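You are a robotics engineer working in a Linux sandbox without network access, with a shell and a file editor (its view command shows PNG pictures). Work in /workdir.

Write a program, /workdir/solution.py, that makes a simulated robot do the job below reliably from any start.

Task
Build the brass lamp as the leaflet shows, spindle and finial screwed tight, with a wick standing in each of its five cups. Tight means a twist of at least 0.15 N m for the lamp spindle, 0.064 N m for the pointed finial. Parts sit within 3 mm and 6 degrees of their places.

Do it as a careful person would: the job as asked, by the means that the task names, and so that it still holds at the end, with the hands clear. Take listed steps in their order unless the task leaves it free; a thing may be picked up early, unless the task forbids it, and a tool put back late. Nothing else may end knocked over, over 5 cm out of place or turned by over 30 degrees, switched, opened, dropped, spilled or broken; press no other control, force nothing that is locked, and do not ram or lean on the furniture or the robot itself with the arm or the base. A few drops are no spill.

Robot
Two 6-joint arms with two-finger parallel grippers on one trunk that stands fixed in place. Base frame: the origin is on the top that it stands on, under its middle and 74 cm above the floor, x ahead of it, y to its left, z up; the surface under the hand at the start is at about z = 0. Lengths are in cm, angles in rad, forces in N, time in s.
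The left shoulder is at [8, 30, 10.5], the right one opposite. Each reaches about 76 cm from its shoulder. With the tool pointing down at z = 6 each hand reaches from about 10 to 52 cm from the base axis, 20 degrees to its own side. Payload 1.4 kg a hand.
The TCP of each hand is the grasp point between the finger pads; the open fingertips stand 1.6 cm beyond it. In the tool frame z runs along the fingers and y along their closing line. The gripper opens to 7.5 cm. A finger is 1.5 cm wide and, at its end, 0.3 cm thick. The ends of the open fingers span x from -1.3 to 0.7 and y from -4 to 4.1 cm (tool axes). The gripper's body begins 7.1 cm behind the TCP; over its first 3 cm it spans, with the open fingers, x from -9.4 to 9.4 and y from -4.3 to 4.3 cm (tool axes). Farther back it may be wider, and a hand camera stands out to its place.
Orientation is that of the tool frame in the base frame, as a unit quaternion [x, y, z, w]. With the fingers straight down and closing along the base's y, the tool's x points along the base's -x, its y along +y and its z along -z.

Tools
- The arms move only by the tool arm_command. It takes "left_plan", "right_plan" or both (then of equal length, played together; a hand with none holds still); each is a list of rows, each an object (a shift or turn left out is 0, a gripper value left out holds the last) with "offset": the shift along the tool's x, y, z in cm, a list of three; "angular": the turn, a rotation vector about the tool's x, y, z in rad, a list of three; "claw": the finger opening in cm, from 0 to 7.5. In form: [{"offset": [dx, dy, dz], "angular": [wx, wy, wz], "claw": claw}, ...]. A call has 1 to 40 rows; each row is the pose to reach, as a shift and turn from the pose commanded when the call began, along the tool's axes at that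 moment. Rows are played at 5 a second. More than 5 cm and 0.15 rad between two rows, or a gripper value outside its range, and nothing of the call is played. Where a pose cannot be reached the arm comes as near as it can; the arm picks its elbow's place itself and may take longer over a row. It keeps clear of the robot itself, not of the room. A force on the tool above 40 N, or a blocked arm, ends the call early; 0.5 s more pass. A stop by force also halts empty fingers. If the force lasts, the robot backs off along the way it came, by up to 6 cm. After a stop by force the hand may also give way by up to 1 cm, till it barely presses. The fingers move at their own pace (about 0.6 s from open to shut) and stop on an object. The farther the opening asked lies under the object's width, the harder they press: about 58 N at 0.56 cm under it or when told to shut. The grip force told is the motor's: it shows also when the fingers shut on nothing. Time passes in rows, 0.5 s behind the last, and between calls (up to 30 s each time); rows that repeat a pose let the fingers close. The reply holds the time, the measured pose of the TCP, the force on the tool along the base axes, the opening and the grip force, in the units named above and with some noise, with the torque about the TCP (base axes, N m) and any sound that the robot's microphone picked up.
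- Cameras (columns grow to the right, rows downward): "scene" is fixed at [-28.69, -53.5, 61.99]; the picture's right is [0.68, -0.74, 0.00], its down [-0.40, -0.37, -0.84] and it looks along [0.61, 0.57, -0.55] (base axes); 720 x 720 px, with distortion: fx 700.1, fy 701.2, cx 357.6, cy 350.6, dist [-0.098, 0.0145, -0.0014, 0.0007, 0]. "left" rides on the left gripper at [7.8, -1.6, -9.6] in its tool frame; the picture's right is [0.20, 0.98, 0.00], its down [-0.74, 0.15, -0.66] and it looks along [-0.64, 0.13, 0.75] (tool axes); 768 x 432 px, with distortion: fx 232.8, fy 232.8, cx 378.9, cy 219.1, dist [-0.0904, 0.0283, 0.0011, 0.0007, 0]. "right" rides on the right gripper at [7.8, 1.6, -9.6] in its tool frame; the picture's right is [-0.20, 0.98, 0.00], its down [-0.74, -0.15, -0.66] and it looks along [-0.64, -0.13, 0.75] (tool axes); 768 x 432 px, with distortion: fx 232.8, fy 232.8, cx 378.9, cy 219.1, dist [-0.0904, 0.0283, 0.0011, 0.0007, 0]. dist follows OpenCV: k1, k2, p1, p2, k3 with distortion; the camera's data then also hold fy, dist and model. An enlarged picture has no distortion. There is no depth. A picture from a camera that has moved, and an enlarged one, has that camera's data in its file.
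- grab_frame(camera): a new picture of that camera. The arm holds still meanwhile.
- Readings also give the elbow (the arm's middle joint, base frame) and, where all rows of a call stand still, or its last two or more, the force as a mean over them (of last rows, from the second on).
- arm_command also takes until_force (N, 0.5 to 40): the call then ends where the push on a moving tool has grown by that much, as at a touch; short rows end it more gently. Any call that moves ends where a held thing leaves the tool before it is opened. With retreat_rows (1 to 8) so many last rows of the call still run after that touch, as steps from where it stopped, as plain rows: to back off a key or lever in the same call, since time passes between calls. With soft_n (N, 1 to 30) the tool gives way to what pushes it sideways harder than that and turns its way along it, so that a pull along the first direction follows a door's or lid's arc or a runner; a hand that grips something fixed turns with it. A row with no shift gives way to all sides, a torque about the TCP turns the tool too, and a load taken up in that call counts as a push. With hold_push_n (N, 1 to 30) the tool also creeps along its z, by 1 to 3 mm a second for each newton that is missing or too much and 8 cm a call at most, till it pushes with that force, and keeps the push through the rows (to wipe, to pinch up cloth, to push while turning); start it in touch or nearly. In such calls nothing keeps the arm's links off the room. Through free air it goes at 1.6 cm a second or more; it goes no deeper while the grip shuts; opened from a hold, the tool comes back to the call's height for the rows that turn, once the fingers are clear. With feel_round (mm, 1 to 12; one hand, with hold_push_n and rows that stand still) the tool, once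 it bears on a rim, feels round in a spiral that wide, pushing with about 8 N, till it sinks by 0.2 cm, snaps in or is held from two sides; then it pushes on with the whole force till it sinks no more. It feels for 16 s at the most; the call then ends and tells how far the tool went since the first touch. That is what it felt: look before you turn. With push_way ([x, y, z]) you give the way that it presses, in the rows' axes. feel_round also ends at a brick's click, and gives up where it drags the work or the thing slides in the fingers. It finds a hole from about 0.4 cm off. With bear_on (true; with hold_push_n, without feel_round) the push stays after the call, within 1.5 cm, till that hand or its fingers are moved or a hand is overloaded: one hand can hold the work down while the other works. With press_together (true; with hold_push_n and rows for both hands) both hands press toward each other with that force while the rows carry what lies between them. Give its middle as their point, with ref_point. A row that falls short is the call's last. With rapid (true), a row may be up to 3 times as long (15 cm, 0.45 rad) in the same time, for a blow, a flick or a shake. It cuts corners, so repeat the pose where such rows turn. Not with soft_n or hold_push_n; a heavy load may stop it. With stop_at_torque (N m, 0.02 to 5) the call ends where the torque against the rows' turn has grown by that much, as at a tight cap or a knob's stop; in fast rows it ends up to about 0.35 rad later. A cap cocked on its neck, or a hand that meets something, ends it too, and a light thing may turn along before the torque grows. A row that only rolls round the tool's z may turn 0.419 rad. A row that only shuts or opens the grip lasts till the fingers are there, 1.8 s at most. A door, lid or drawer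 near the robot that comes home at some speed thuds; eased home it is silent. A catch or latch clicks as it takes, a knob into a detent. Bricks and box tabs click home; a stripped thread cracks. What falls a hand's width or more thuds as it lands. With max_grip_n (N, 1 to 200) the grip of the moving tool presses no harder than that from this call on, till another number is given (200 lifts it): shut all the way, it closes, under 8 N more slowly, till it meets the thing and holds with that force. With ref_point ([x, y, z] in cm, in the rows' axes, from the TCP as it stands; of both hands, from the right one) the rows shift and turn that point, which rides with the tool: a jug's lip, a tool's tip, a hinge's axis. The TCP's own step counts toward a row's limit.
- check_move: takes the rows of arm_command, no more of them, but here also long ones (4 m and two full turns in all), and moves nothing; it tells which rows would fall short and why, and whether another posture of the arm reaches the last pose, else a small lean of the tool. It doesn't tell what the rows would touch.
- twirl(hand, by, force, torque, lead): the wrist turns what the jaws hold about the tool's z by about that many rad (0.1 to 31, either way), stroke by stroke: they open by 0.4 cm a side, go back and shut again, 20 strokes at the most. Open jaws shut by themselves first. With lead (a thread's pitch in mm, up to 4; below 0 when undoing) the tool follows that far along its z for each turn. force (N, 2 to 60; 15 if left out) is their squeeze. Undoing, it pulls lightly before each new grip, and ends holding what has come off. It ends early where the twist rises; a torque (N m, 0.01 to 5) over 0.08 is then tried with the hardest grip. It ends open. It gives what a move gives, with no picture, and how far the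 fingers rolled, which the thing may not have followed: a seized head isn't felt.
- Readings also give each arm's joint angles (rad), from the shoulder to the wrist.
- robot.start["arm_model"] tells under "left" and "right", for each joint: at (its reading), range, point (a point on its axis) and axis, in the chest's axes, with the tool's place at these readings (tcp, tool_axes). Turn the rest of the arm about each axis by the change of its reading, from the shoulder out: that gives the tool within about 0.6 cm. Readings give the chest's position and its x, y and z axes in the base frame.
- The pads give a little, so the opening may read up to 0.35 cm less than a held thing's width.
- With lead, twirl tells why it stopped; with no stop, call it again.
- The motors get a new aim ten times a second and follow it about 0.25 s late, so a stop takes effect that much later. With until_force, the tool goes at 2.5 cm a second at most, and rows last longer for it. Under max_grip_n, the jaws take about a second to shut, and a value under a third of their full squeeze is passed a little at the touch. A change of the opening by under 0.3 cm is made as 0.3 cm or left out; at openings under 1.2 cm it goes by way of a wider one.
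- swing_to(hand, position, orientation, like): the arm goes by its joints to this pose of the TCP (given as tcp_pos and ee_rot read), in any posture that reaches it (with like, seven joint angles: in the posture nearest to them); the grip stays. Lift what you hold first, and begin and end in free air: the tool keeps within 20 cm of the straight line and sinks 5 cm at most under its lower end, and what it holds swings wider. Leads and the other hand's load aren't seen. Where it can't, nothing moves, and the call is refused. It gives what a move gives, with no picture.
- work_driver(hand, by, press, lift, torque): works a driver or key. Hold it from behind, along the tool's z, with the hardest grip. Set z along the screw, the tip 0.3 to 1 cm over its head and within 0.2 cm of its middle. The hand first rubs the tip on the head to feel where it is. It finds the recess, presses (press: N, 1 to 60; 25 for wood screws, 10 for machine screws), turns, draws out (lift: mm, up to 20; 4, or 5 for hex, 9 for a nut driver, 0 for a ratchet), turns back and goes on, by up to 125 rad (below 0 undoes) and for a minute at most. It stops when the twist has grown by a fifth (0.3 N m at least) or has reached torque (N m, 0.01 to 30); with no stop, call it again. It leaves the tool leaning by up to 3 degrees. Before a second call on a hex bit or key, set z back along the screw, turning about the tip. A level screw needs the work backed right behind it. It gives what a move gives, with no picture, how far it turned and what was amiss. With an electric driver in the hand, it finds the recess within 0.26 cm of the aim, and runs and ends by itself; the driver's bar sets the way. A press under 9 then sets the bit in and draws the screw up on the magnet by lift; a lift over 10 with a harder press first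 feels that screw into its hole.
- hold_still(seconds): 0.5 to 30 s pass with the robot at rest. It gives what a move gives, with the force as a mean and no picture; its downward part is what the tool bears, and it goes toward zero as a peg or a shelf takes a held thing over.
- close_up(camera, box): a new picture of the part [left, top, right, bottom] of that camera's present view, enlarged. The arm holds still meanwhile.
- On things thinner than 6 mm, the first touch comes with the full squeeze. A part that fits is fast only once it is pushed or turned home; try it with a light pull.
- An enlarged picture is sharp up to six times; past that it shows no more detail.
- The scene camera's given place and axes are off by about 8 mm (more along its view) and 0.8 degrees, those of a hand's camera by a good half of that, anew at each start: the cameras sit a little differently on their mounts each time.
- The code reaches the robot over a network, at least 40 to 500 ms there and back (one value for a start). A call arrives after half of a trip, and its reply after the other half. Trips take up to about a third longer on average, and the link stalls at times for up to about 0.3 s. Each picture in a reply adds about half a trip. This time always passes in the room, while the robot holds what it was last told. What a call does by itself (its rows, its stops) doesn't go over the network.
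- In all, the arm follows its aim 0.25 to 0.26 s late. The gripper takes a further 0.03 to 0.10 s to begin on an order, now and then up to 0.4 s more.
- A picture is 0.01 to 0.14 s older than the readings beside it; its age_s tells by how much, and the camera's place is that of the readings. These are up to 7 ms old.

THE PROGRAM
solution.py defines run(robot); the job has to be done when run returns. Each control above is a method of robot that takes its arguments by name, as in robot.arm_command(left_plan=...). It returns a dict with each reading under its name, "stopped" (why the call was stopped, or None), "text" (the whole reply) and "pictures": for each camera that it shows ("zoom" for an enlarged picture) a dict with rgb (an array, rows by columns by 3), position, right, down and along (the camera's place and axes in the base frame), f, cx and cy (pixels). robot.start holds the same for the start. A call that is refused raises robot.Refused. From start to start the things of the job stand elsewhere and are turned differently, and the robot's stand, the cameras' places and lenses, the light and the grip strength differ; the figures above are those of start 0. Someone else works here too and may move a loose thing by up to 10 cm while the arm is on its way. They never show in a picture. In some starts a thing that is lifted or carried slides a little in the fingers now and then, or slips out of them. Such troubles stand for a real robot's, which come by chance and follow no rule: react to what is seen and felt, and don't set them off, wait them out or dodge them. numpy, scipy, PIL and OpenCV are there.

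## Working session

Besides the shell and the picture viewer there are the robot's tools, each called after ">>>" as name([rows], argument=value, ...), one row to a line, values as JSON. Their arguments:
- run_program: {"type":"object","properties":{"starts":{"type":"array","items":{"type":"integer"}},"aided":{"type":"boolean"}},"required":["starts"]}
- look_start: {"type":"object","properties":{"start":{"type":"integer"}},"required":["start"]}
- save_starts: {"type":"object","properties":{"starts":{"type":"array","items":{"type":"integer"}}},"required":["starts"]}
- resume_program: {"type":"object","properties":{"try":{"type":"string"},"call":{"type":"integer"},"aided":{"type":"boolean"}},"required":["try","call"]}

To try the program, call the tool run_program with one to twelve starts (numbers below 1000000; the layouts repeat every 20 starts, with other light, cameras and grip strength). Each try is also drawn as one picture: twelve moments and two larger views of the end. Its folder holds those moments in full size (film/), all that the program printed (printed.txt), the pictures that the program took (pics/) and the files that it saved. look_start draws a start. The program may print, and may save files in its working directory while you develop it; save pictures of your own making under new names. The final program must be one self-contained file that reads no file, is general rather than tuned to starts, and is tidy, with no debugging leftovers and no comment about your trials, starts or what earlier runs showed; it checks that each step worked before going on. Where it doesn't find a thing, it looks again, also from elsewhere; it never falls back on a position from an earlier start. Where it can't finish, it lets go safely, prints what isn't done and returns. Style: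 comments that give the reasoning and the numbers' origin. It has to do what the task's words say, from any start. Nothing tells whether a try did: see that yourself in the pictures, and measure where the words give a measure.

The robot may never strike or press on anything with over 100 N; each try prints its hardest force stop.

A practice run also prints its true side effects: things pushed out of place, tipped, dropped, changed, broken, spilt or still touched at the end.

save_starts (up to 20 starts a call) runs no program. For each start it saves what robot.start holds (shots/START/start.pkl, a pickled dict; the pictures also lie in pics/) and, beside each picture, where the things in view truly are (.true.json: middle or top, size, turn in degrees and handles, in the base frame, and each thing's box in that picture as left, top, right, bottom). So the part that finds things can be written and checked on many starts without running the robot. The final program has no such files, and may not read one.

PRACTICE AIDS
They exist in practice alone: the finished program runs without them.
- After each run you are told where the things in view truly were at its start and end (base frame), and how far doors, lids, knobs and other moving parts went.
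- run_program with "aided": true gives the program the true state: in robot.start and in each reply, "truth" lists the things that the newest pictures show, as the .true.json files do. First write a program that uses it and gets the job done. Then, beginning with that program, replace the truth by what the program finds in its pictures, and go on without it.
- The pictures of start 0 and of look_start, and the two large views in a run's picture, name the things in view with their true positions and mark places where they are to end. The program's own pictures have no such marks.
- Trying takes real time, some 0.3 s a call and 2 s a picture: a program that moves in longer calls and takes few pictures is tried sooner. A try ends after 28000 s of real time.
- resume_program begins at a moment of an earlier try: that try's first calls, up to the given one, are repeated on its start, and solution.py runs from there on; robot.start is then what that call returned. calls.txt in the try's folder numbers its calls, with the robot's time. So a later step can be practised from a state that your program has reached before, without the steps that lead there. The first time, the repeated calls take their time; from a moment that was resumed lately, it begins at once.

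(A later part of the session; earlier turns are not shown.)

>>> resume_program(try="runs/011_start3", call=435, aided=true)

```text
start 3: the program ran to its end; ended at 1137 s after 191 calls; force stops 0; side effects: bl finial is still touched; picture: runs/012_start3/film.png
truly, at the start (base frame, cm): lamp foot middle [33.3, 1.9, 9.2], turned 37.0 degrees; drip dish middle [33.8, 34.3, 1.2], turned -88.0 degrees; bell piece middle [24.4, 19.5, 1.5], turned -88.0 degrees; vase piece middle [36.4, 19.5, 2.0], turned -88.0 degrees; fluted ball middle [23.0, 35.5, 1.4], turned -88.0 degrees; wide ring middle [23.9, 27.5, 1.0], turned -88.0 degrees; lotus piece middle [31.7, 24.6, 1.5], turned -88.0 degrees; five-cup oil dish middle [35.5, -30.3, 1.1], turned -86.0 degrees; ghee wick middle [23.6, -15.4, 1.9], turned 94.0 degrees; ghee wick middle [24.0, -20.3, 1.9], turned 94.0 degrees; ghee wick middle [24.4, -25.3, 1.9], turned 94.0 degrees; ghee wick middle [24.8, -30.3, 1.9], turned 94.0 degrees; ghee wick middle [25.2, -35.3, 1.9], turned 94.0 degrees; lamp spindle middle [37.4, -15.8, 2.6], turned 94.0 degrees; pointed finial middle [30.9, -16.3, 2.4], turned 94.0 degrees; red tray middle [31.6, -24.8, 0.6], turned -86.0 degrees
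truly, at the end (base frame, cm): lamp foot middle [32.1, 2.8, 9.3], turned 10.0 degrees; drip dish middle [32.0, 2.7, 4.1], turned -177.0 degrees; bell piece middle [32.1, 2.6, 6.0], turned -96.0 degrees; vase piece middle [32.1, 2.7, 8.7], turned -148.0 degrees; fluted ball middle [32.1, 2.7, 11.3], turned 149.0 degrees; wide ring middle [32.1, 2.8, 12.9], turned 173.0 degrees; lotus piece middle [32.1, 2.8, 14.6], turned -161.0 degrees; five-cup oil dish middle [32.6, 3.0, 16.4], turned -71.0 degrees; ghee wick middle [24.4, -25.3, 1.9], turned 94.0 degrees; ghee wick middle [24.8, -30.3, 1.9], turned 94.0 degrees; ghee wick middle [25.2, -35.3, 1.9], turned 94.0 degrees; lamp spindle middle [32.1, 2.9, 19.2], turned 129.0 degrees; pointed finial middle [32.2, 3.0, 22.5], turned 137.0 degrees; red tray middle [30.1, 27.7, 0.6], turned -88.0 degrees; lamp leaflet middle [60.4, 0.4, 13.3], turned -88.0 degrees; red tray middle [31.6, -24.8, 0.6], turned -86.0 degrees
6 55 [-0.13 -0.01 -0.12] [ 1.1 -2.5 -0.4] 0.03 [(20.9, 10.0, 0)] [163.0] [36.0] []
turned 6 60 [-0.15 -0.01 -0.05] [ 1.8 -1.4 -0.4] 0.03 [(20.8, -96.0, 0)] [163.0] [36.0] []
turned 6 66 [-0.07 -0.02 -0.07] [ 0.3 -2.9 -0.4] 0.05 [(20.8, 160.0, 0)] [163.0] [36.0] []
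turned 6 72 [-0.1  -0.01 -0.06] [ 0.5 -2.5  0.5] 0.06 [(20.8, 53.0, 0)] [163.0] [36.0] []
turned 6 78 [-0.01 -0.    0.  ] [ 1.1 -3.5  0. ] 0.04 [(20.7, -53.0, 0)] [163.0] [36.0] []
turned 6 82 [-0.03  0.03 -0.05] [ 0.9 -3.1  0.4] 0.02 [(20.7, -157.0, 0)] [163.0] [36.0] []
turned 6 86 [-0.04  0.01 -0.04] [ 0.2 -2.7  0.6] 0.02 [(20.7, 97.0, 0)] [163.0] [36.0] []
turned 6 90 [-0.04 -0.   -0.07] [ 1.8 -3.1  0.5] 0.04 [(20.7, -8.0, 0)] [163.0] [36.0] []
turned 6 96 [-0.1  -0.   -0.13] [ 0.4 -2.7  0.5] 0.02 [(20.6, -111.0, 0)] [163.0] [36.0] []
turned 6 100 [-0.08  0.03 -0.09] [ 2.2 -3.3 -0.4] 0.06 [(20.6, 142.0, 0)] [163.0] [36.0] []
turned 6 106 [-0.21  0.02 -0.07] [ 1.3 -2.4  0.1] 0.05 [(20.6, 48.0, 0)] [163.0] [36.0] []
turned 6 112 [-0.12  0.04 -0.13] [ 2.2 -3.7 -0.7] 0.01 [(20.5, -59.0, 0)] [163.0] [36.0] []
turned 6 116 [-0.08  0.02 -0.18] [ 1.5 -2.9 -0.4] 0.03 [(20.5, -166.0, 0)] [163.0] [36.0] []
turned 6 121 [-0.07  0.    0.02] [ 1.4 -3.3  0.1] 0.04 [(20.5, 88.0, 0)] [163.0] [36.0] []
turned 6 127 [-0.13  0.01 -0.25] [ 1.6 -2.5 -1. ] 0.05 [(20.5, -18.0, 0)] [163.0] [36.0] []
turned 6 132 [-0.14 -0.01 -0.01] [ 1.1 -1.9  0.2] -0.01 [(20.4, -124.0, 0)] [163.0] [36.0] []
turned 6 137 [0.08 0.01 0.07] [ 2.6 -2.7 -0.7] 0.05 [(20.4, 176.0, 0)] [163.0] [36.0] []
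turned 6 142 [0.08 0.   0.12] [ 1.9 -2.6 -3.5] 0.05 [(20.4, 174.0, 0)] [163.0] [36.0] []
turned 8 151 [ 0.18 -0.02  0.08] [ 1.8 -2.5 -3.2] 0.08 [(20.4, 172.0, 0)] [163.0] [36.0] []
turned 10 156 [ 0.05 -0.    0.06] [ 2.4 -1.6  0.8] 0.13 [(20.4, 169.0, 0)] [163.0] [36.0] []
turned 14 162 [ 0.22 -0.01  0.07] [ 2.4 -3.2  0.7] 0.13 [(20.4, 169.0, 0)] [162.0] [36.0] []
turned 14 168 [ 0.35 -0.01  0.27] [ 2.4 -3.8 -2.7] 0.11 [(20.4, 168.0, 0)] [162.0] [36.0] []
turned 20 173 [ 0.37 -0.05  0.29] [ 3.1 -2.6 -3.2] 0.17 [(20.4, 167.0, 0)] [161.0] [36.0] []
turned 30 178 [-0.1  -0.47  0.  ] [ 3.  -4.1  0.6] 0.3 [(20.4, 151.0, 0)] [144.0] [21.0] []
turned 45 184 [ 0.73  0.26 -0.25] [-1.7 -0.5  0.9] 0.19 [(20.4, 136.0, 0)] [129.0] [10.0] []
STOP 189 arm_command stopped in row 2 (right hand): the held thing left the tool; the commanded pose is now the measured one
turned 58 190 [ 0.21 -1.32 -0.38] [-1.4 -5.  -0.9] 0.08 [(20.4, 136.0, 0)] [129.0] [10.0] []
```

```bash
cd /workdir; ls; wc -l src/* dev/*.py; cat src/00_head.py src/10_vision.py
```

```text
dev
pics
runs
shots
solution.py
src
start0
     6 src/00_head.py
   274 src/10_vision.py
    89 src/15_parts.py
   126 src/20_arm.py
   118 src/25_room.py
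   137 src/30_motion.py
    75 src/40_bench.py
   148 src/60_work.py
    35 dev/aid.py
    60 dev/ba.py
    17 dev/e1.py
    41 dev/e2.py
    23 dev/e3.py
    49 dev/e4.py
    38 dev/e5.py
    23 dev/e6.py
    17 dev/e7.py
    30 dev/e8.py
     3 dev/env.py
     1 dev/err3.py
    25 dev/fake.py
    44 dev/fitk.py
    37 dev/kin0.py
    64 dev/lib0.py
    19 dev/load.py
    16 dev/logger.py
     9 dev/mont.py
    38 dev/off.py
    26 dev/sfm.py
    52 dev/t1.py
    32 dev/t2.py
    39 dev/t3.py
    22 dev/t4.py
    33 dev/t5.py
    47 dev/t6.py
     6 dev/t7.py
  1819 total
import numpy as np
import cv2
from scipy.spatial import ConvexHull
from scipy.spatial.distance import cdist
from scipy.spatial.transform import Rotation
PIXEL_MIDDLE = 0.0
# --------------------------------------------------------------------------- small geometry
UP = np.array([0.0, 0.0, 1.0])


def rot(vector):
    return cv2.Rodrigues(np.asarray(vector, float))[0]


def rotvec(matrix):
    return Rotation.from_matrix(matrix).as_rotvec()


def norm(v):
    return float(np.linalg.norm(v))


def frame(p=(0, 0, 0), R=None):
    T = np.eye(4)
    T[:3, 3] = p
    if R is not None:
        T[:3, :3] = R
    return T


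def inverse(T):
    return frame(-T[:3, :3].T @ T[:3, 3], T[:3, :3].T)


def apply(T, points):
    return np.asarray(points, float) @ T[:3, :3].T + T[:3, 3]


def nudge(x):
    """The frame of a small shift x[:3] and turn x[3:]."""
    return frame(x[:3], rot(x[3:6]))


def shifted(T, shift):
    return frame(T[:3, 3] + shift, T[:3, :3])


def turned(T, vector, about):
    """T turned by a rotation vector of the base frame about a point."""
    R = rot(vector)
    return frame(about + R @ (T[:3, 3] - about), R @ T[:3, :3])


def lean(T):
    """Degrees between a frame's z and the vertical."""
    return float(np.degrees(np.arccos(np.clip(T[2, 2], -1, 1))))


# --------------------------------------------------------------------------- shapes and pictures
class Shape:
    """A union of convex solids, with the weights of log(R, G, B) that make it stand out from its
    surroundings (None for a mirror-like thing, whose edges may have either sign)."""

    def __init__(self, solids, tint):
        self.solids = [np.asarray(s, float) for s in solids]
        self.tint = None if tint is None else np.array(tint, np.float32)
        self.points = np.vstack(self.solids)
        self.radius = float(np.hypot(self.points[:, 0], self.points[:, 1]).max())
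        self.height = float(self.points[:, 2].max())
        self.middle = (self.points.min(0) + self.points.max(0)) / 2
        self.bound = float(np.linalg.norm(self.points - self.middle, axis=1).max())
        self.faces = None

    def hides(self, eye, points, grow=0.07):
        """Which of the points (own frame) lie behind or in the shape, grown a little, as seen from eye."""
        ways = points - eye
        nearest = np.clip(ways @ (self.middle - eye) / (ways ** 2).sum(1), 0, 1)
        near = np.linalg.norm(eye + nearest[:, None] * ways - self.middle, axis=1) < self.bound + grow
        hidden = np.zeros(len(points), bool)
        if near.any():
            if self.faces is None:
                self.faces = [np.unique(ConvexHull(s).equations.round(4), axis=0) for s in self.solids]
            for faces in self.faces:
                rate = ways[near] @ faces[:, :3].T + 1e-12
                crossing = (grow - faces[:, 3] - faces[:, :3] @ eye) / rate
                enters, leaves = np.where(rate < 0, crossing, 0).max(1), np.where(rate > 0, crossing, 1).min(1)
                hidden[near] |= np.maximum(enters, 0) < np.minimum(leaves, 1)
        return hidden


def lathe(profile, sides=48, at=(0.0, 0.0)):
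    """The convex solids of a turned part from its (radius, height) profile, bottom to top."""
    a = np.arange(sides) * 2 * np.pi / sides
    rings = [np.c_[at[0] + r * np.cos(a), at[1] + r * np.sin(a), np.full(sides, z)] for r, z in profile]
    solids, first = [], 0
    for i in range(1, len(profile)):
        if i + 1 < len(profile):
            u, v = np.subtract(profile[i], profile[i - 1]), np.subtract(profile[i + 1], profile[i])
            if u[0] * v[1] - u[1] * v[0] >= 0:  # still convex here
                continue
        if profile[i][1] > profile[first][1]:
            solids.append(np.vstack(rings[first:i + 1]))
        first = i
    return solids


class View:
    """A picture with its lens and the pose of its camera."""

    def __init__(self, picture, pose):
        self.rgb = np.ascontiguousarray(picture["rgb"][:, :, :3]).astype(np.float32)
        self.smooth = cv2.GaussianBlur(self.rgb, (0, 0), 0.7)
        self.size = np.array(self.rgb.shape[1::-1])
        self.f = np.array([picture["f"], picture.get("fy", picture["f"])], float)
        self.c = np.array([picture["cx"], picture["cy"]], float) - PIXEL_MIDDLE
        self.dist = np.array(picture.get("dist", np.zeros(5)), float)
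        self.pose = pose
        self.blinds = []  # (shape, its pose in the camera's frame) of what may hide other things

    def pixels(self, xy):
        k1, k2, p1, p2, k3 = self.dist
        x, y = xy[..., 0], xy[..., 1]
        r2 = x * x + y * y
        k = 1 + r2 * (k1 + r2 * (k2 + r2 * k3))
        return np.stack([x * k + 2 * p1 * x * y + p2 * (r2 + 2 * x * x),
                         y * k + p1 * (r2 + 2 * y * y) + 2 * p2 * x * y], -1) * self.f + self.c

    def rays(self, uv):
        K = np.array([[self.f[0], 0, self.c[0]], [0, self.f[1], self.c[1]], [0, 0, 1]])
        xy = cv2.undistortPointsIter(np.asarray(uv, float).reshape(-1, 1, 2), K, self.dist, None, None, (3, 30, 1e-9))
        return np.c_[xy[:, 0], np.ones(len(xy))] @ self.pose[:3, :3].T

    def project(self, points):
        return self.pixels(flatten(apply(inverse(self.pose), points)))

    def holds(self, uv, margin=2):
        return ((uv > margin) & (uv < self.size - 1 - margin)).all(-1)


def flatten(points):
    return points[..., :2] / np.maximum(points[..., 2:], 0.5)


def hull(xy):
    """Indices of a convex hull's corners, and its sides' outward normals and offsets."""
    index = cv2.convexHull((xy * 1000).astype(np.float32), returnPoints=False)[:, 0]
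    side = np.roll(xy[index], -1, 0) - xy[index]
    normal = np.c_[side[:, 1], -side[:, 0]] / np.maximum(np.linalg.norm(side, axis=1), 1e-12)[:, None]
    return index, normal, (normal * xy[index]).sum(1)


def outline(shape, in_camera, view, count=160, blinds=()):
    """Evenly spread points of a shape's outline (its own frame) that the view shows, with their
    outward normals in the picture."""
    flats = [flatten(apply(in_camera, s)) for s in shape.solids]
    hulls = [hull(xy) for xy in flats]
    whole = np.vstack(flats)
    step = max(np.ptp(np.clip(whole, -2, 2), axis=0).sum() * 2 / count, 1.5 / view.f[0])
    points, normals = [], []
    for i, (index, normal, _) in enumerate(hulls):
        ends = shape.solids[i][np.r_[index, index[0]]]
        depth = np.maximum(apply(in_camera, ends)[:, 2], 0.5)
        run = np.r_[0, np.cumsum(np.linalg.norm(np.diff(flats[i][np.r_[index, index[0]]], axis=0), axis=1))]
        s = np.arange(step / 2, run[-1], step)
        k = np.searchsorted(run, s) - 1
        w = (s - run[k]) / (run[k + 1] - run[k])
        w = w * depth[k] / (w * depth[k] + (1 - w) * depth[k + 1])
        p, n = ends[k] + w[:, None] * (ends[k + 1] - ends[k]), normal[k]
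        outside = flatten(apply(in_camera, p)) + n * 1.5 / view.f[0]
        keep = np.ones(len(p), bool)
        for j, (_, a, b) in enumerate(hulls):
            if j != i:
                keep &= (outside @ a.T - b).max(1) > 0
        points.append(p[keep])
        normals.append(n[keep])
    points, normals = np.vstack(points), np.vstack(normals)
    seen = apply(in_camera, points)
    xy = flatten(seen)
    keep = (seen[:, 2] > 1) & (np.abs(xy) < 2.2).all(1) & view.holds(view.pixels(xy), 3)
    for blind, pose in list(view.blinds) + list(blinds):
        if keep.any():
            back = inverse(pose)
            keep[keep] = ~blind.hides(back[:3, 3], apply(back, seen[keep]))
    return points[keep], normals[keep]


def edge_strength(view, tint, xy, normals, reach):
    """Across each outline point, one pixel apart out to reach: colours and strength of edge."""
    steps = np.arange(-reach - 3, reach + 4) / view.f[0]
    along = np.c_[-normals[:, 1], normals[:, 0]] / view.f[0]
    colours = 0
    for side in (-1, 0, 1):
        uv = view.pixels((xy + side * along)[:, None] + normals[:, None] * steps[:, None]).astype(np.float32)
        colours = colours + cv2.remap(view.smooth, uv[..., 0], uv[..., 1], cv2.INTER_LINEAR, borderMode=cv2.BORDER_REPLICATE) / 3
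    logs = np.log(colours + 12)  # the 12 keeps the grain of dark places down
    drop = (logs[:, 1:-5] + logs[:, 2:-4] - logs[:, 4:-2] - logs[:, 5:-1]) / 2
    return colours, np.linalg.norm(drop, axis=2) * 0.7 if tint is None else drop @ tint


def find_edges(view, tint, xy, normals, reach):
    """How far out along each normal (pixels) the edge lies, and how clear it is (0 to 1)."""
    colours, strength = edge_strength(view, tint, xy, normals, reach)
    offsets = np.arange(-reach, reach + 1)
    rows = np.arange(len(xy))[:, None]
    peak = np.argmax(np.sqrt(np.maximum(strength, 0)) * (1 - 0.5 * (offsets / reach) ** 2), 1)
    # The edge lies where the colour is half way from inside to outside; logs would bias it.
    near = colours[rows, peak[:, None] + np.arange(7)]
    change = near[:, 6] - near[:, 0]
    rise = np.maximum((np.diff(near, axis=1) * change[:, None]).sum(2), 0) ** 2 + 1e-9
    offset = offsets[peak] + (rise * (np.arange(6) - 2.5)).sum(1) / rise.sum(1)
    return offset, np.clip((strength[rows[:, 0], peak] - 0.04) / 0.12, 0, 1)


def best_shift(view, shape, in_camera, reach, blinds=()):
    """The turn of the line of sight, up to reach (rad), that lays the outline best on the
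    picture's edges. Gives the moved pose and the mean strength of those edges."""
    points, normals = outline(shape, in_camera, view, 120, blinds)
    if len(points) < 8:
        return in_camera, 0.0
    xy = flatten(apply(in_camera, points))
    step = max(reach / 16, 1 / view.f[0])
    grid = np.arange(-reach, reach + step / 2, step)
    shifts = np.stack(np.meshgrid(grid, grid), -1).reshape(-1, 2)
    logs = np.log(cv2.GaussianBlur(view.rgb, (0, 0), 0.6 * step * view.f[0]) + 12)
    moved = xy + shifts[:, None]
    inner, outer = (view.pixels(moved + side * step * normals).astype(np.float32) for side in (-1, 1))
    drop = (cv2.remap(logs, inner[..., 0], inner[..., 1], cv2.INTER_LINEAR, borderMode=cv2.BORDER_REPLICATE)
            - cv2.remap(logs, outer[..., 0], outer[..., 1], cv2.INTER_LINEAR, borderMode=cv2.BORDER_REPLICATE))
    strength = np.linalg.norm(drop, axis=2) * 0.7 if shape.tint is None else drop @ shape.tint
    score = np.tanh(strength / 0.25).mean(1)
    best = int(np.argmax(score - 0.05 * (shifts ** 2).sum(1) / reach ** 2))
    middle = apply(in_camera, points).mean(0)
    return shifted(in_camera, np.r_[shifts[best], 0] * middle[2]), float(score[best])


class Fit:
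    """Moves parameters x until the outlines of shapes lie on the edges in pictures.

    sights: (view, shape) pairs; poses(x): each shape's pose in its camera's frame; spread: how far
    each parameter is expected to lie from prior; reaches: the search width of each round, in pixels.
    Afterwards support tells for each sight which share of its outline has a clear edge close by."""

    def __init__(self, sights, poses, prior, spread, reaches=(12, 8, 5, 3, 3), x=None, blinds=None, count=160):
        prior, spread = np.array(prior, float), np.array(spread, float)
        x = prior.copy() if x is None else np.array(x, float)
        for reach in reaches:
            now = np.array(poses(x))
            moved = np.array([poses(x + step) for step in np.eye(len(x)) * 1e-5])
            rates = (moved - now)[:, :, :3] / 1e-5
            rows, misses, weights, owners = [], [], [], []
            for k, (view, shape) in enumerate(sights):
                points, normals = outline(shape, now[k], view, count, blinds(x, k) if blinds else ())
                if not len(points):
                    continue
                seen = apply(now[k], points)
                xy = flatten(seen)
                miss, weight = find_edges(view, shape.tint, xy, normals, reach)
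                slope = np.c_[normals, -(normals * xy).sum(1)] * view.f[0] / seen[:, 2:]
                rows.append(np.einsum("ni,pij,nj->np", slope, rates[:, k], np.c_[points, np.ones(len(points))], optimize=True))
                misses.append(miss)
                weights.append(weight)
                owners.append(np.full(len(miss), k))
            if not rows:
                rows, misses, weights, owners = [np.zeros((0, len(x)))], [np.zeros(0)], [np.zeros(0)], [np.zeros(0, int)]
            J, miss, weight, owner = np.vstack(rows), np.hstack(misses), np.hstack(weights), np.hstack(owners)
            step = np.zeros(len(x))
            for width in (1.0, 0.6, 0.4, 0.3):
                scale = max(width * reach, 1.0)
                # Neighbouring points err together, so each counts as if it were good to 2 pixels only.
                w = weight / (1 + ((miss - J @ step) / scale) ** 2) ** 2 / max(2.0, scale) ** 2
                H = (J.T * w) @ J + np.diag(spread ** -2.0)
                step = np.linalg.solve(H, (J.T * w) @ miss + (prior - x) / spread ** 2)
            x = x + step
        left = miss - J @ step
        good = weight * (np.abs(left) < 2.0)
        self.x, self.covariance = x, np.linalg.inv(H)
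        self.sigma = np.sqrt(np.diag(self.covariance))
        self.points = np.bincount(owner, minlength=len(sights))
        self.support = np.bincount(owner, good, len(sights)) / np.maximum(self.points, 1)
        self.miss = float(np.sqrt((good * left ** 2).sum() / max(good.sum(), 1e-9)))
```

```bash
cd /workdir; cat src/15_parts.py src/20_arm.py
```

```text
# --------------------------------------------------------------------------- the parts
# Profiles are (radius, height) in cm, measured from enlarged pictures of the parts.
BRASS = (0, 1, -1)  # brass takes the blue out of whatever it mirrors, even of the red tray
COTTON = (0, 0, 1)
RED = (0.6, -1.2, 0.6)
DARK = (-0.5, -0.5, -0.5)


class Kind(Shape):
    """A part of the lamp. It is gripped where it is width across, with the fingertips tip over its
    underside and squeeze N; the next part comes to rest rise over its underside."""

    def __init__(self, name, solids, width, tip, rise=None, squeeze=30.0, tint=BRASS):
        super().__init__(solids, tint)
        self.name, self.width, self.tip, self.squeeze = name, width, tip, squeeze
        self.rise = self.height if rise is None else rise


CUPS = 5.38 * np.c_[np.cos(np.arange(5) * 0.4 * np.pi), np.sin(np.arange(5) * 0.4 * np.pi)]
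CUP_FLOOR, CUP_RIM = 0.3, 1.0
DRIP_DISH = Kind("drip dish", lathe([(1.05, 0), (3.5, 0.22), (4.96, 0.54), (4.96, 0.8)]) + lathe([(1.05, 0), (1.05, 1.6)]), 2.1, 0.7)
BELL = Kind("bell piece", lathe([(2.2, 0), (2.2, 0.4), (1.81, 1.26), (1.05, 1.87), (1.1, 1.87), (1.1, 2.2)]), 2.2, 1.68)
VASE = Kind("vase piece", lathe([(1.05, 0), (1.6, 0.62), (1.63, 1.36), (0.72, 2.71), (1.09, 2.88), (1.09, 3.2)]), 3.25, 0.45)
BALL = Kind("fluted ball", lathe([(0.9, 0), (1.42, 0.42), (1.58, 1.0), (1.42, 1.58), (0.9, 2.0)]), 3.15, 0.35)
RING = Kind("wide ring", lathe([(1.0, 0), (2.49, 0.23), (2.49, 0.97), (1.0, 1.2)]), 5.0, 0.25)
LOTUS = Kind("lotus piece", lathe([(1.2, 0), (1.2, 0.3), (0.85, 0.65), (1.92, 1.5), (2.05, 2.2)]), 4.1, 1.25)
OIL_DISH = Kind("five-cup oil dish", lathe([(1.05, 0), (3.0, 0.1), (4.3, 0.45), (4.3, 0.7)]) + lathe([(1.05, 0), (1.05, 1.4)])
                + [s for cup in CUPS for s in lathe([(0.9, 0.06), (1.2, 0.5), (1.25, CUP_RIM)], 24, cup)], 2.1, 0.62)
SPINDLE = Kind("lamp spindle", lathe([(1.2, 0), (1.25, 1.6), (0.9, 3.4)]) + lathe([(0.3, 3.0), (0.3, 4.2), (0.22, 4.3)]), 2.5, 0.35, 3.4)
FINIAL = Kind("pointed finial", lathe([(0.87, 0), (1.24, 0.64), (1.24, 1.62), (0.11, 4.0)]), 2.5, 0.4)
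# A wick is soft, and soft things dent from 7 N on.
WICK = Kind("ghee wick", lathe([(0.8, 0), (0.8, 1.15), (0.73, 1.3), (0.26, 1.76), (0.11, 3.0)], 24), 1.6, 0.6, squeeze=4.0, tint=COTTON)
STACK = [DRIP_DISH, BELL, VASE, BALL, RING, LOTUS, OIL_DISH]  # the leaflet's steps 2 to 8

FOOT = Shape(lathe([(5.6, 0), (5.6, 0.42), (5.1, 0.55), (5.0, 0.93), (3.86, 1.9), (1.9, 2.75), (1.1, 3.2)]), BRASS)
ROD_TOP = 18.4


def rod(low):
    """The part of the rod that is bare. It mirrors the room, so it has no colour of its own."""
    return Shape(lathe([(0.4, min(low, ROD_TOP - 0.2)), (0.4, ROD_TOP - 0.1), (0.3, ROD_TOP)], 24), None)


TRAY_HALF, TRAY_FLOOR, TRAY_RIM = np.array([11.0, 13.5]), 0.4, 1.2


def tray_shape(corner=1.6):
    a = (np.arange(4)[:, None] + np.linspace(0, 1, 7)).ravel() * np.pi / 2
    middles = np.repeat([(1, 1), (-1, 1), (-1, -1), (1, -1)], 7, 0) * (TRAY_HALF - corner)
    return Shape([np.vstack([np.c_[middles + (corner - inset) * np.c_[np.cos(a), np.sin(a)], np.full(len(a), z)]
                             for inset, z in ((0.35, 0), (0, 0.9), (0.08, 1.1), (0.25, TRAY_RIM))])], RED)


TRAY = tray_shape()

# A finger's sections in tool axes: z, x of its two edges, y of its two faces beyond half the opening.
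FINGER = np.array([(1.6, -0.35, 0.2, 0.03, 0.19), (1.49, -0.41, 0.7, 0.0, 0.28), (-1.18, -2.85, 0.7, 0.07, 0.77),
                   (-3.0, -4.6, 0.7, 0.21, 1.52), (-5.0, -7.65, 0.7, 0.29, 2.38), (-7.1, -9.4, 0.7, 0.3, 3.4)])
FINGERTIP = np.array([0.7, 0.0, 1.5])  # the corner that is lowest when the tool leans


def fingers(gap, grow=0.0):
    """The convex solids of both fingers."""
    sections = [np.array([[x0, inner, z], [x1, inner, z], [x1, outer, z], [x0, min(outer, inner + 0.5), z]])
                for z, x0, x1, inner, outer in FINGER]
    solids = [np.vstack(pair) + [0, gap / 2, 0] for pair in zip(sections, sections[1:])]
    solids = [s + grow * np.sign(s - s.mean(0)) for s in solids]
    return solids + [s * [1, -1, 1] for s in solids]


def gripper(gap, grow=0.0):
    """The fingers, and a box round the body behind them."""
    body = [[x, y, z] for x in (-9.4, 0.7) for y in (-gap / 2 - 3.6, gap / 2 + 3.6) for z in (-6.4, -10.0)]
    return Shape(fingers(gap, grow) + [body], DARK)


class Thing:
    """Something in the room; pose is that of the middle of its underside."""

    def __init__(self, shape, pose):
        self.shape, self.pose = shape, pose

    @property
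    def place(self):
        return self.pose[:3, 3]

    @property
    def points(self):
        return apply(self.pose, self.shape.points)
# --------------------------------------------------------------------------- the arms
JOINTS = [0, 1, 3, 4, 5, 6]  # the third of the seven listed joints has no range
DOWN = np.diag([-1.0, 1.0, -1.0])  # the tool pointing down, fingers closing along the base's y


def tool_axes(heading, tilt):
    """The tool leaning out of the vertical by tilt toward heading, its closing line level."""
    return rot([0, 0, heading]) @ rot([0, -tilt, 0]) @ DOWN


def heading_of(T):
    return float(np.arctan2(-T[0, 1], T[1, 1]))


def tilt_of(T):
    return float(np.arctan2(-T[2, 0], -T[2, 2]))


def wrap(angle):
    return (angle + np.pi) % (2 * np.pi) - np.pi


def nearest_rotation(matrix):
    u, _, vt = np.linalg.svd(np.asarray(matrix, float))
    return u @ vt


def camera_frame(picture):
    return frame(picture["position"], nearest_rotation(np.c_[picture["right"], picture["down"], picture["along"]]))


class Arm:
    """One arm's kinematics. 'Told' poses are those of the readings and commands. The true pose
    differs by fixed errors of the joints, of the base and of the camera's mount (self.errors, found
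    from pictures at the start), and by a little sag of each joint under the arm's weight."""

    # Expected size of the errors: joint offsets (the waist's is part of the base's), the camera's
    # shift and turn on its mount, the base's shift and turn, and the share by which the sag differs.
    SPREAD = np.r_[1e-4, [0.04] * 5, [0.35] * 3, [0.007] * 3, [1.0] * 3, [0.02] * 3, 0.5]
    WEIGHTS = np.array([1.4, 1.0, 0.45, 0.4, 0.6]) * 0.098  # links, in N m per cm of lever
    SAG = np.radians([0.0, 0.045, 0.1, 0.3, 1.2, 0.3])  # per N m; fitted to camera poses

    def __init__(self, side, start):
        model = start["arm_model"][side]
        chest = np.array(start["chest position"], float)
        self.side = side
        self.sign = 1.0 if side == "left" else -1.0
        self.at = np.array(model["at"])[JOINTS]
        self.range = np.array(model["range"])[JOINTS]
        self.range[4] += (0.15, -0.15)  # at the ends of this joint's range the wrist is singular
        self.points = np.array(model["point"])[JOINTS] + chest
        axes = np.array(model["axis"])[JOINTS]
        self.axes = axes / np.linalg.norm(axes, axis=1)[:, None]
        self.home = frame(np.array(model["tcp"]) + chest, nearest_rotation(np.array(model["tool_axes"]).T))
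        self.told_mount = inverse(self.home) @ camera_frame(start["pictures"][side])
        self.errors = np.zeros(len(self.SPREAD))
        self.base = np.r_[self.points[0, :2], 0.0]
        self.aim = self.home.copy()  # the told pose last commanded
        self.goal = self.home.copy()  # the true pose that was meant by it
        self.take(start)

    def take(self, reply):
        side = self.side
        self.told = frame(reply[side + "_tcp_pos"], Rotation.from_quat(reply[side + "_ee_rot"]).as_matrix())
        self.q = np.array(reply[side + "_joint angles"])[JOINTS]
        self.gap = reply[side + "_finger_gap"]
        self.force = np.array(reply.get(side + "_mean force", reply[side + "_force"]))
        self.torque = np.array(reply[side + "_wrist_torque"])

    def chain(self, q):
        """The tool's pose, and each joint's axis and a point on it."""
        R, t, axes, points = np.eye(3), np.zeros(3), [], []
        for axis, point, angle in zip(self.axes, self.points, q - self.at):
            axes.append(R @ axis)
            points.append(R @ point + t)
            step = rot(axis * angle)
            t, R = t + R @ (point - step @ point), R @ step
        return frame(t, R) @ self.home, np.array(axes), np.array(points)

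    def solve(self, T, q=None):
        """Joint angles of a told pose, with no regard to their ranges; None if out of reach."""
        if q is None:
            out = T[:3, 3] - 15 * T[:3, 2] - self.base
            q = np.array([np.arctan2(out[1], max(out[0], 3.0)) * self.axes[0, 2], 0.0, 1.7, 0.9, np.pi / 2, 0.0])
        for _ in range(40):
            now, axes, points = self.chain(q)
            error = np.r_[T[:3, 3] - now[:3, 3], 20 * cv2.Rodrigues(T[:3, :3] @ now[:3, :3].T)[0].ravel()]
            if norm(error) < 2e-3:
                return q
            J = np.c_[np.cross(axes, now[:3, 3] - points), 20 * axes].T
            step = np.linalg.solve(J.T @ J + 0.05 * np.eye(6), J.T @ error)
            q = q + step * min(1.0, 0.5 / np.abs(step).max())
        return None

    def sag(self, q):
        T, axes, p = self.chain(q)
        middles = np.array([(p[1] + p[2]) / 2, (p[2] + p[3]) / 2, p[4], p[5], apply(T, [-4, 0, -10])])
        moments = [self.WEIGHTS[j - 1:] @ (middles[j - 1:] - p[j]) for j in range(1, 6)]
        return self.SAG * np.r_[0, np.sum(axes[1:] * np.cross(moments, -UP), 1)]

    def footing(self, errors):
        return shifted(turned(np.eye(4), errors[15:18], self.base), errors[12:15])

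    def true_pose(self, q, errors=None, sag=None):
        errors = self.errors if errors is None else errors
        sag = self.sag(q) if sag is None else sag
        return self.footing(errors) @ self.chain(q + errors[:6] + sag * (1 + errors[18]))[0]

    def joints_for(self, T, near=None):
        """The told joint angles that put the tool truly at T; None if out of reach."""
        q = self.solve(inverse(self.footing(self.errors)) @ T, near)
        return None if q is None else q - self.errors[:6] - self.sag(q) * (1 + self.errors[18])

    def spare(self, q):
        """The least distance of joint angles to the ends of their ranges."""
        return -1.0 if q is None else float(np.minimum(q - self.range[:, 0], self.range[:, 1] - q).min())

    def mount(self, errors=None):
        return self.told_mount @ nudge((self.errors if errors is None else errors)[6:12])

    @property
    def pose(self):
        return self.true_pose(self.solve(self.told, self.q))

    def bearing(self, point):
        return float(np.arctan2(point[1] - self.base[1], point[0] - self.base[0]))
```

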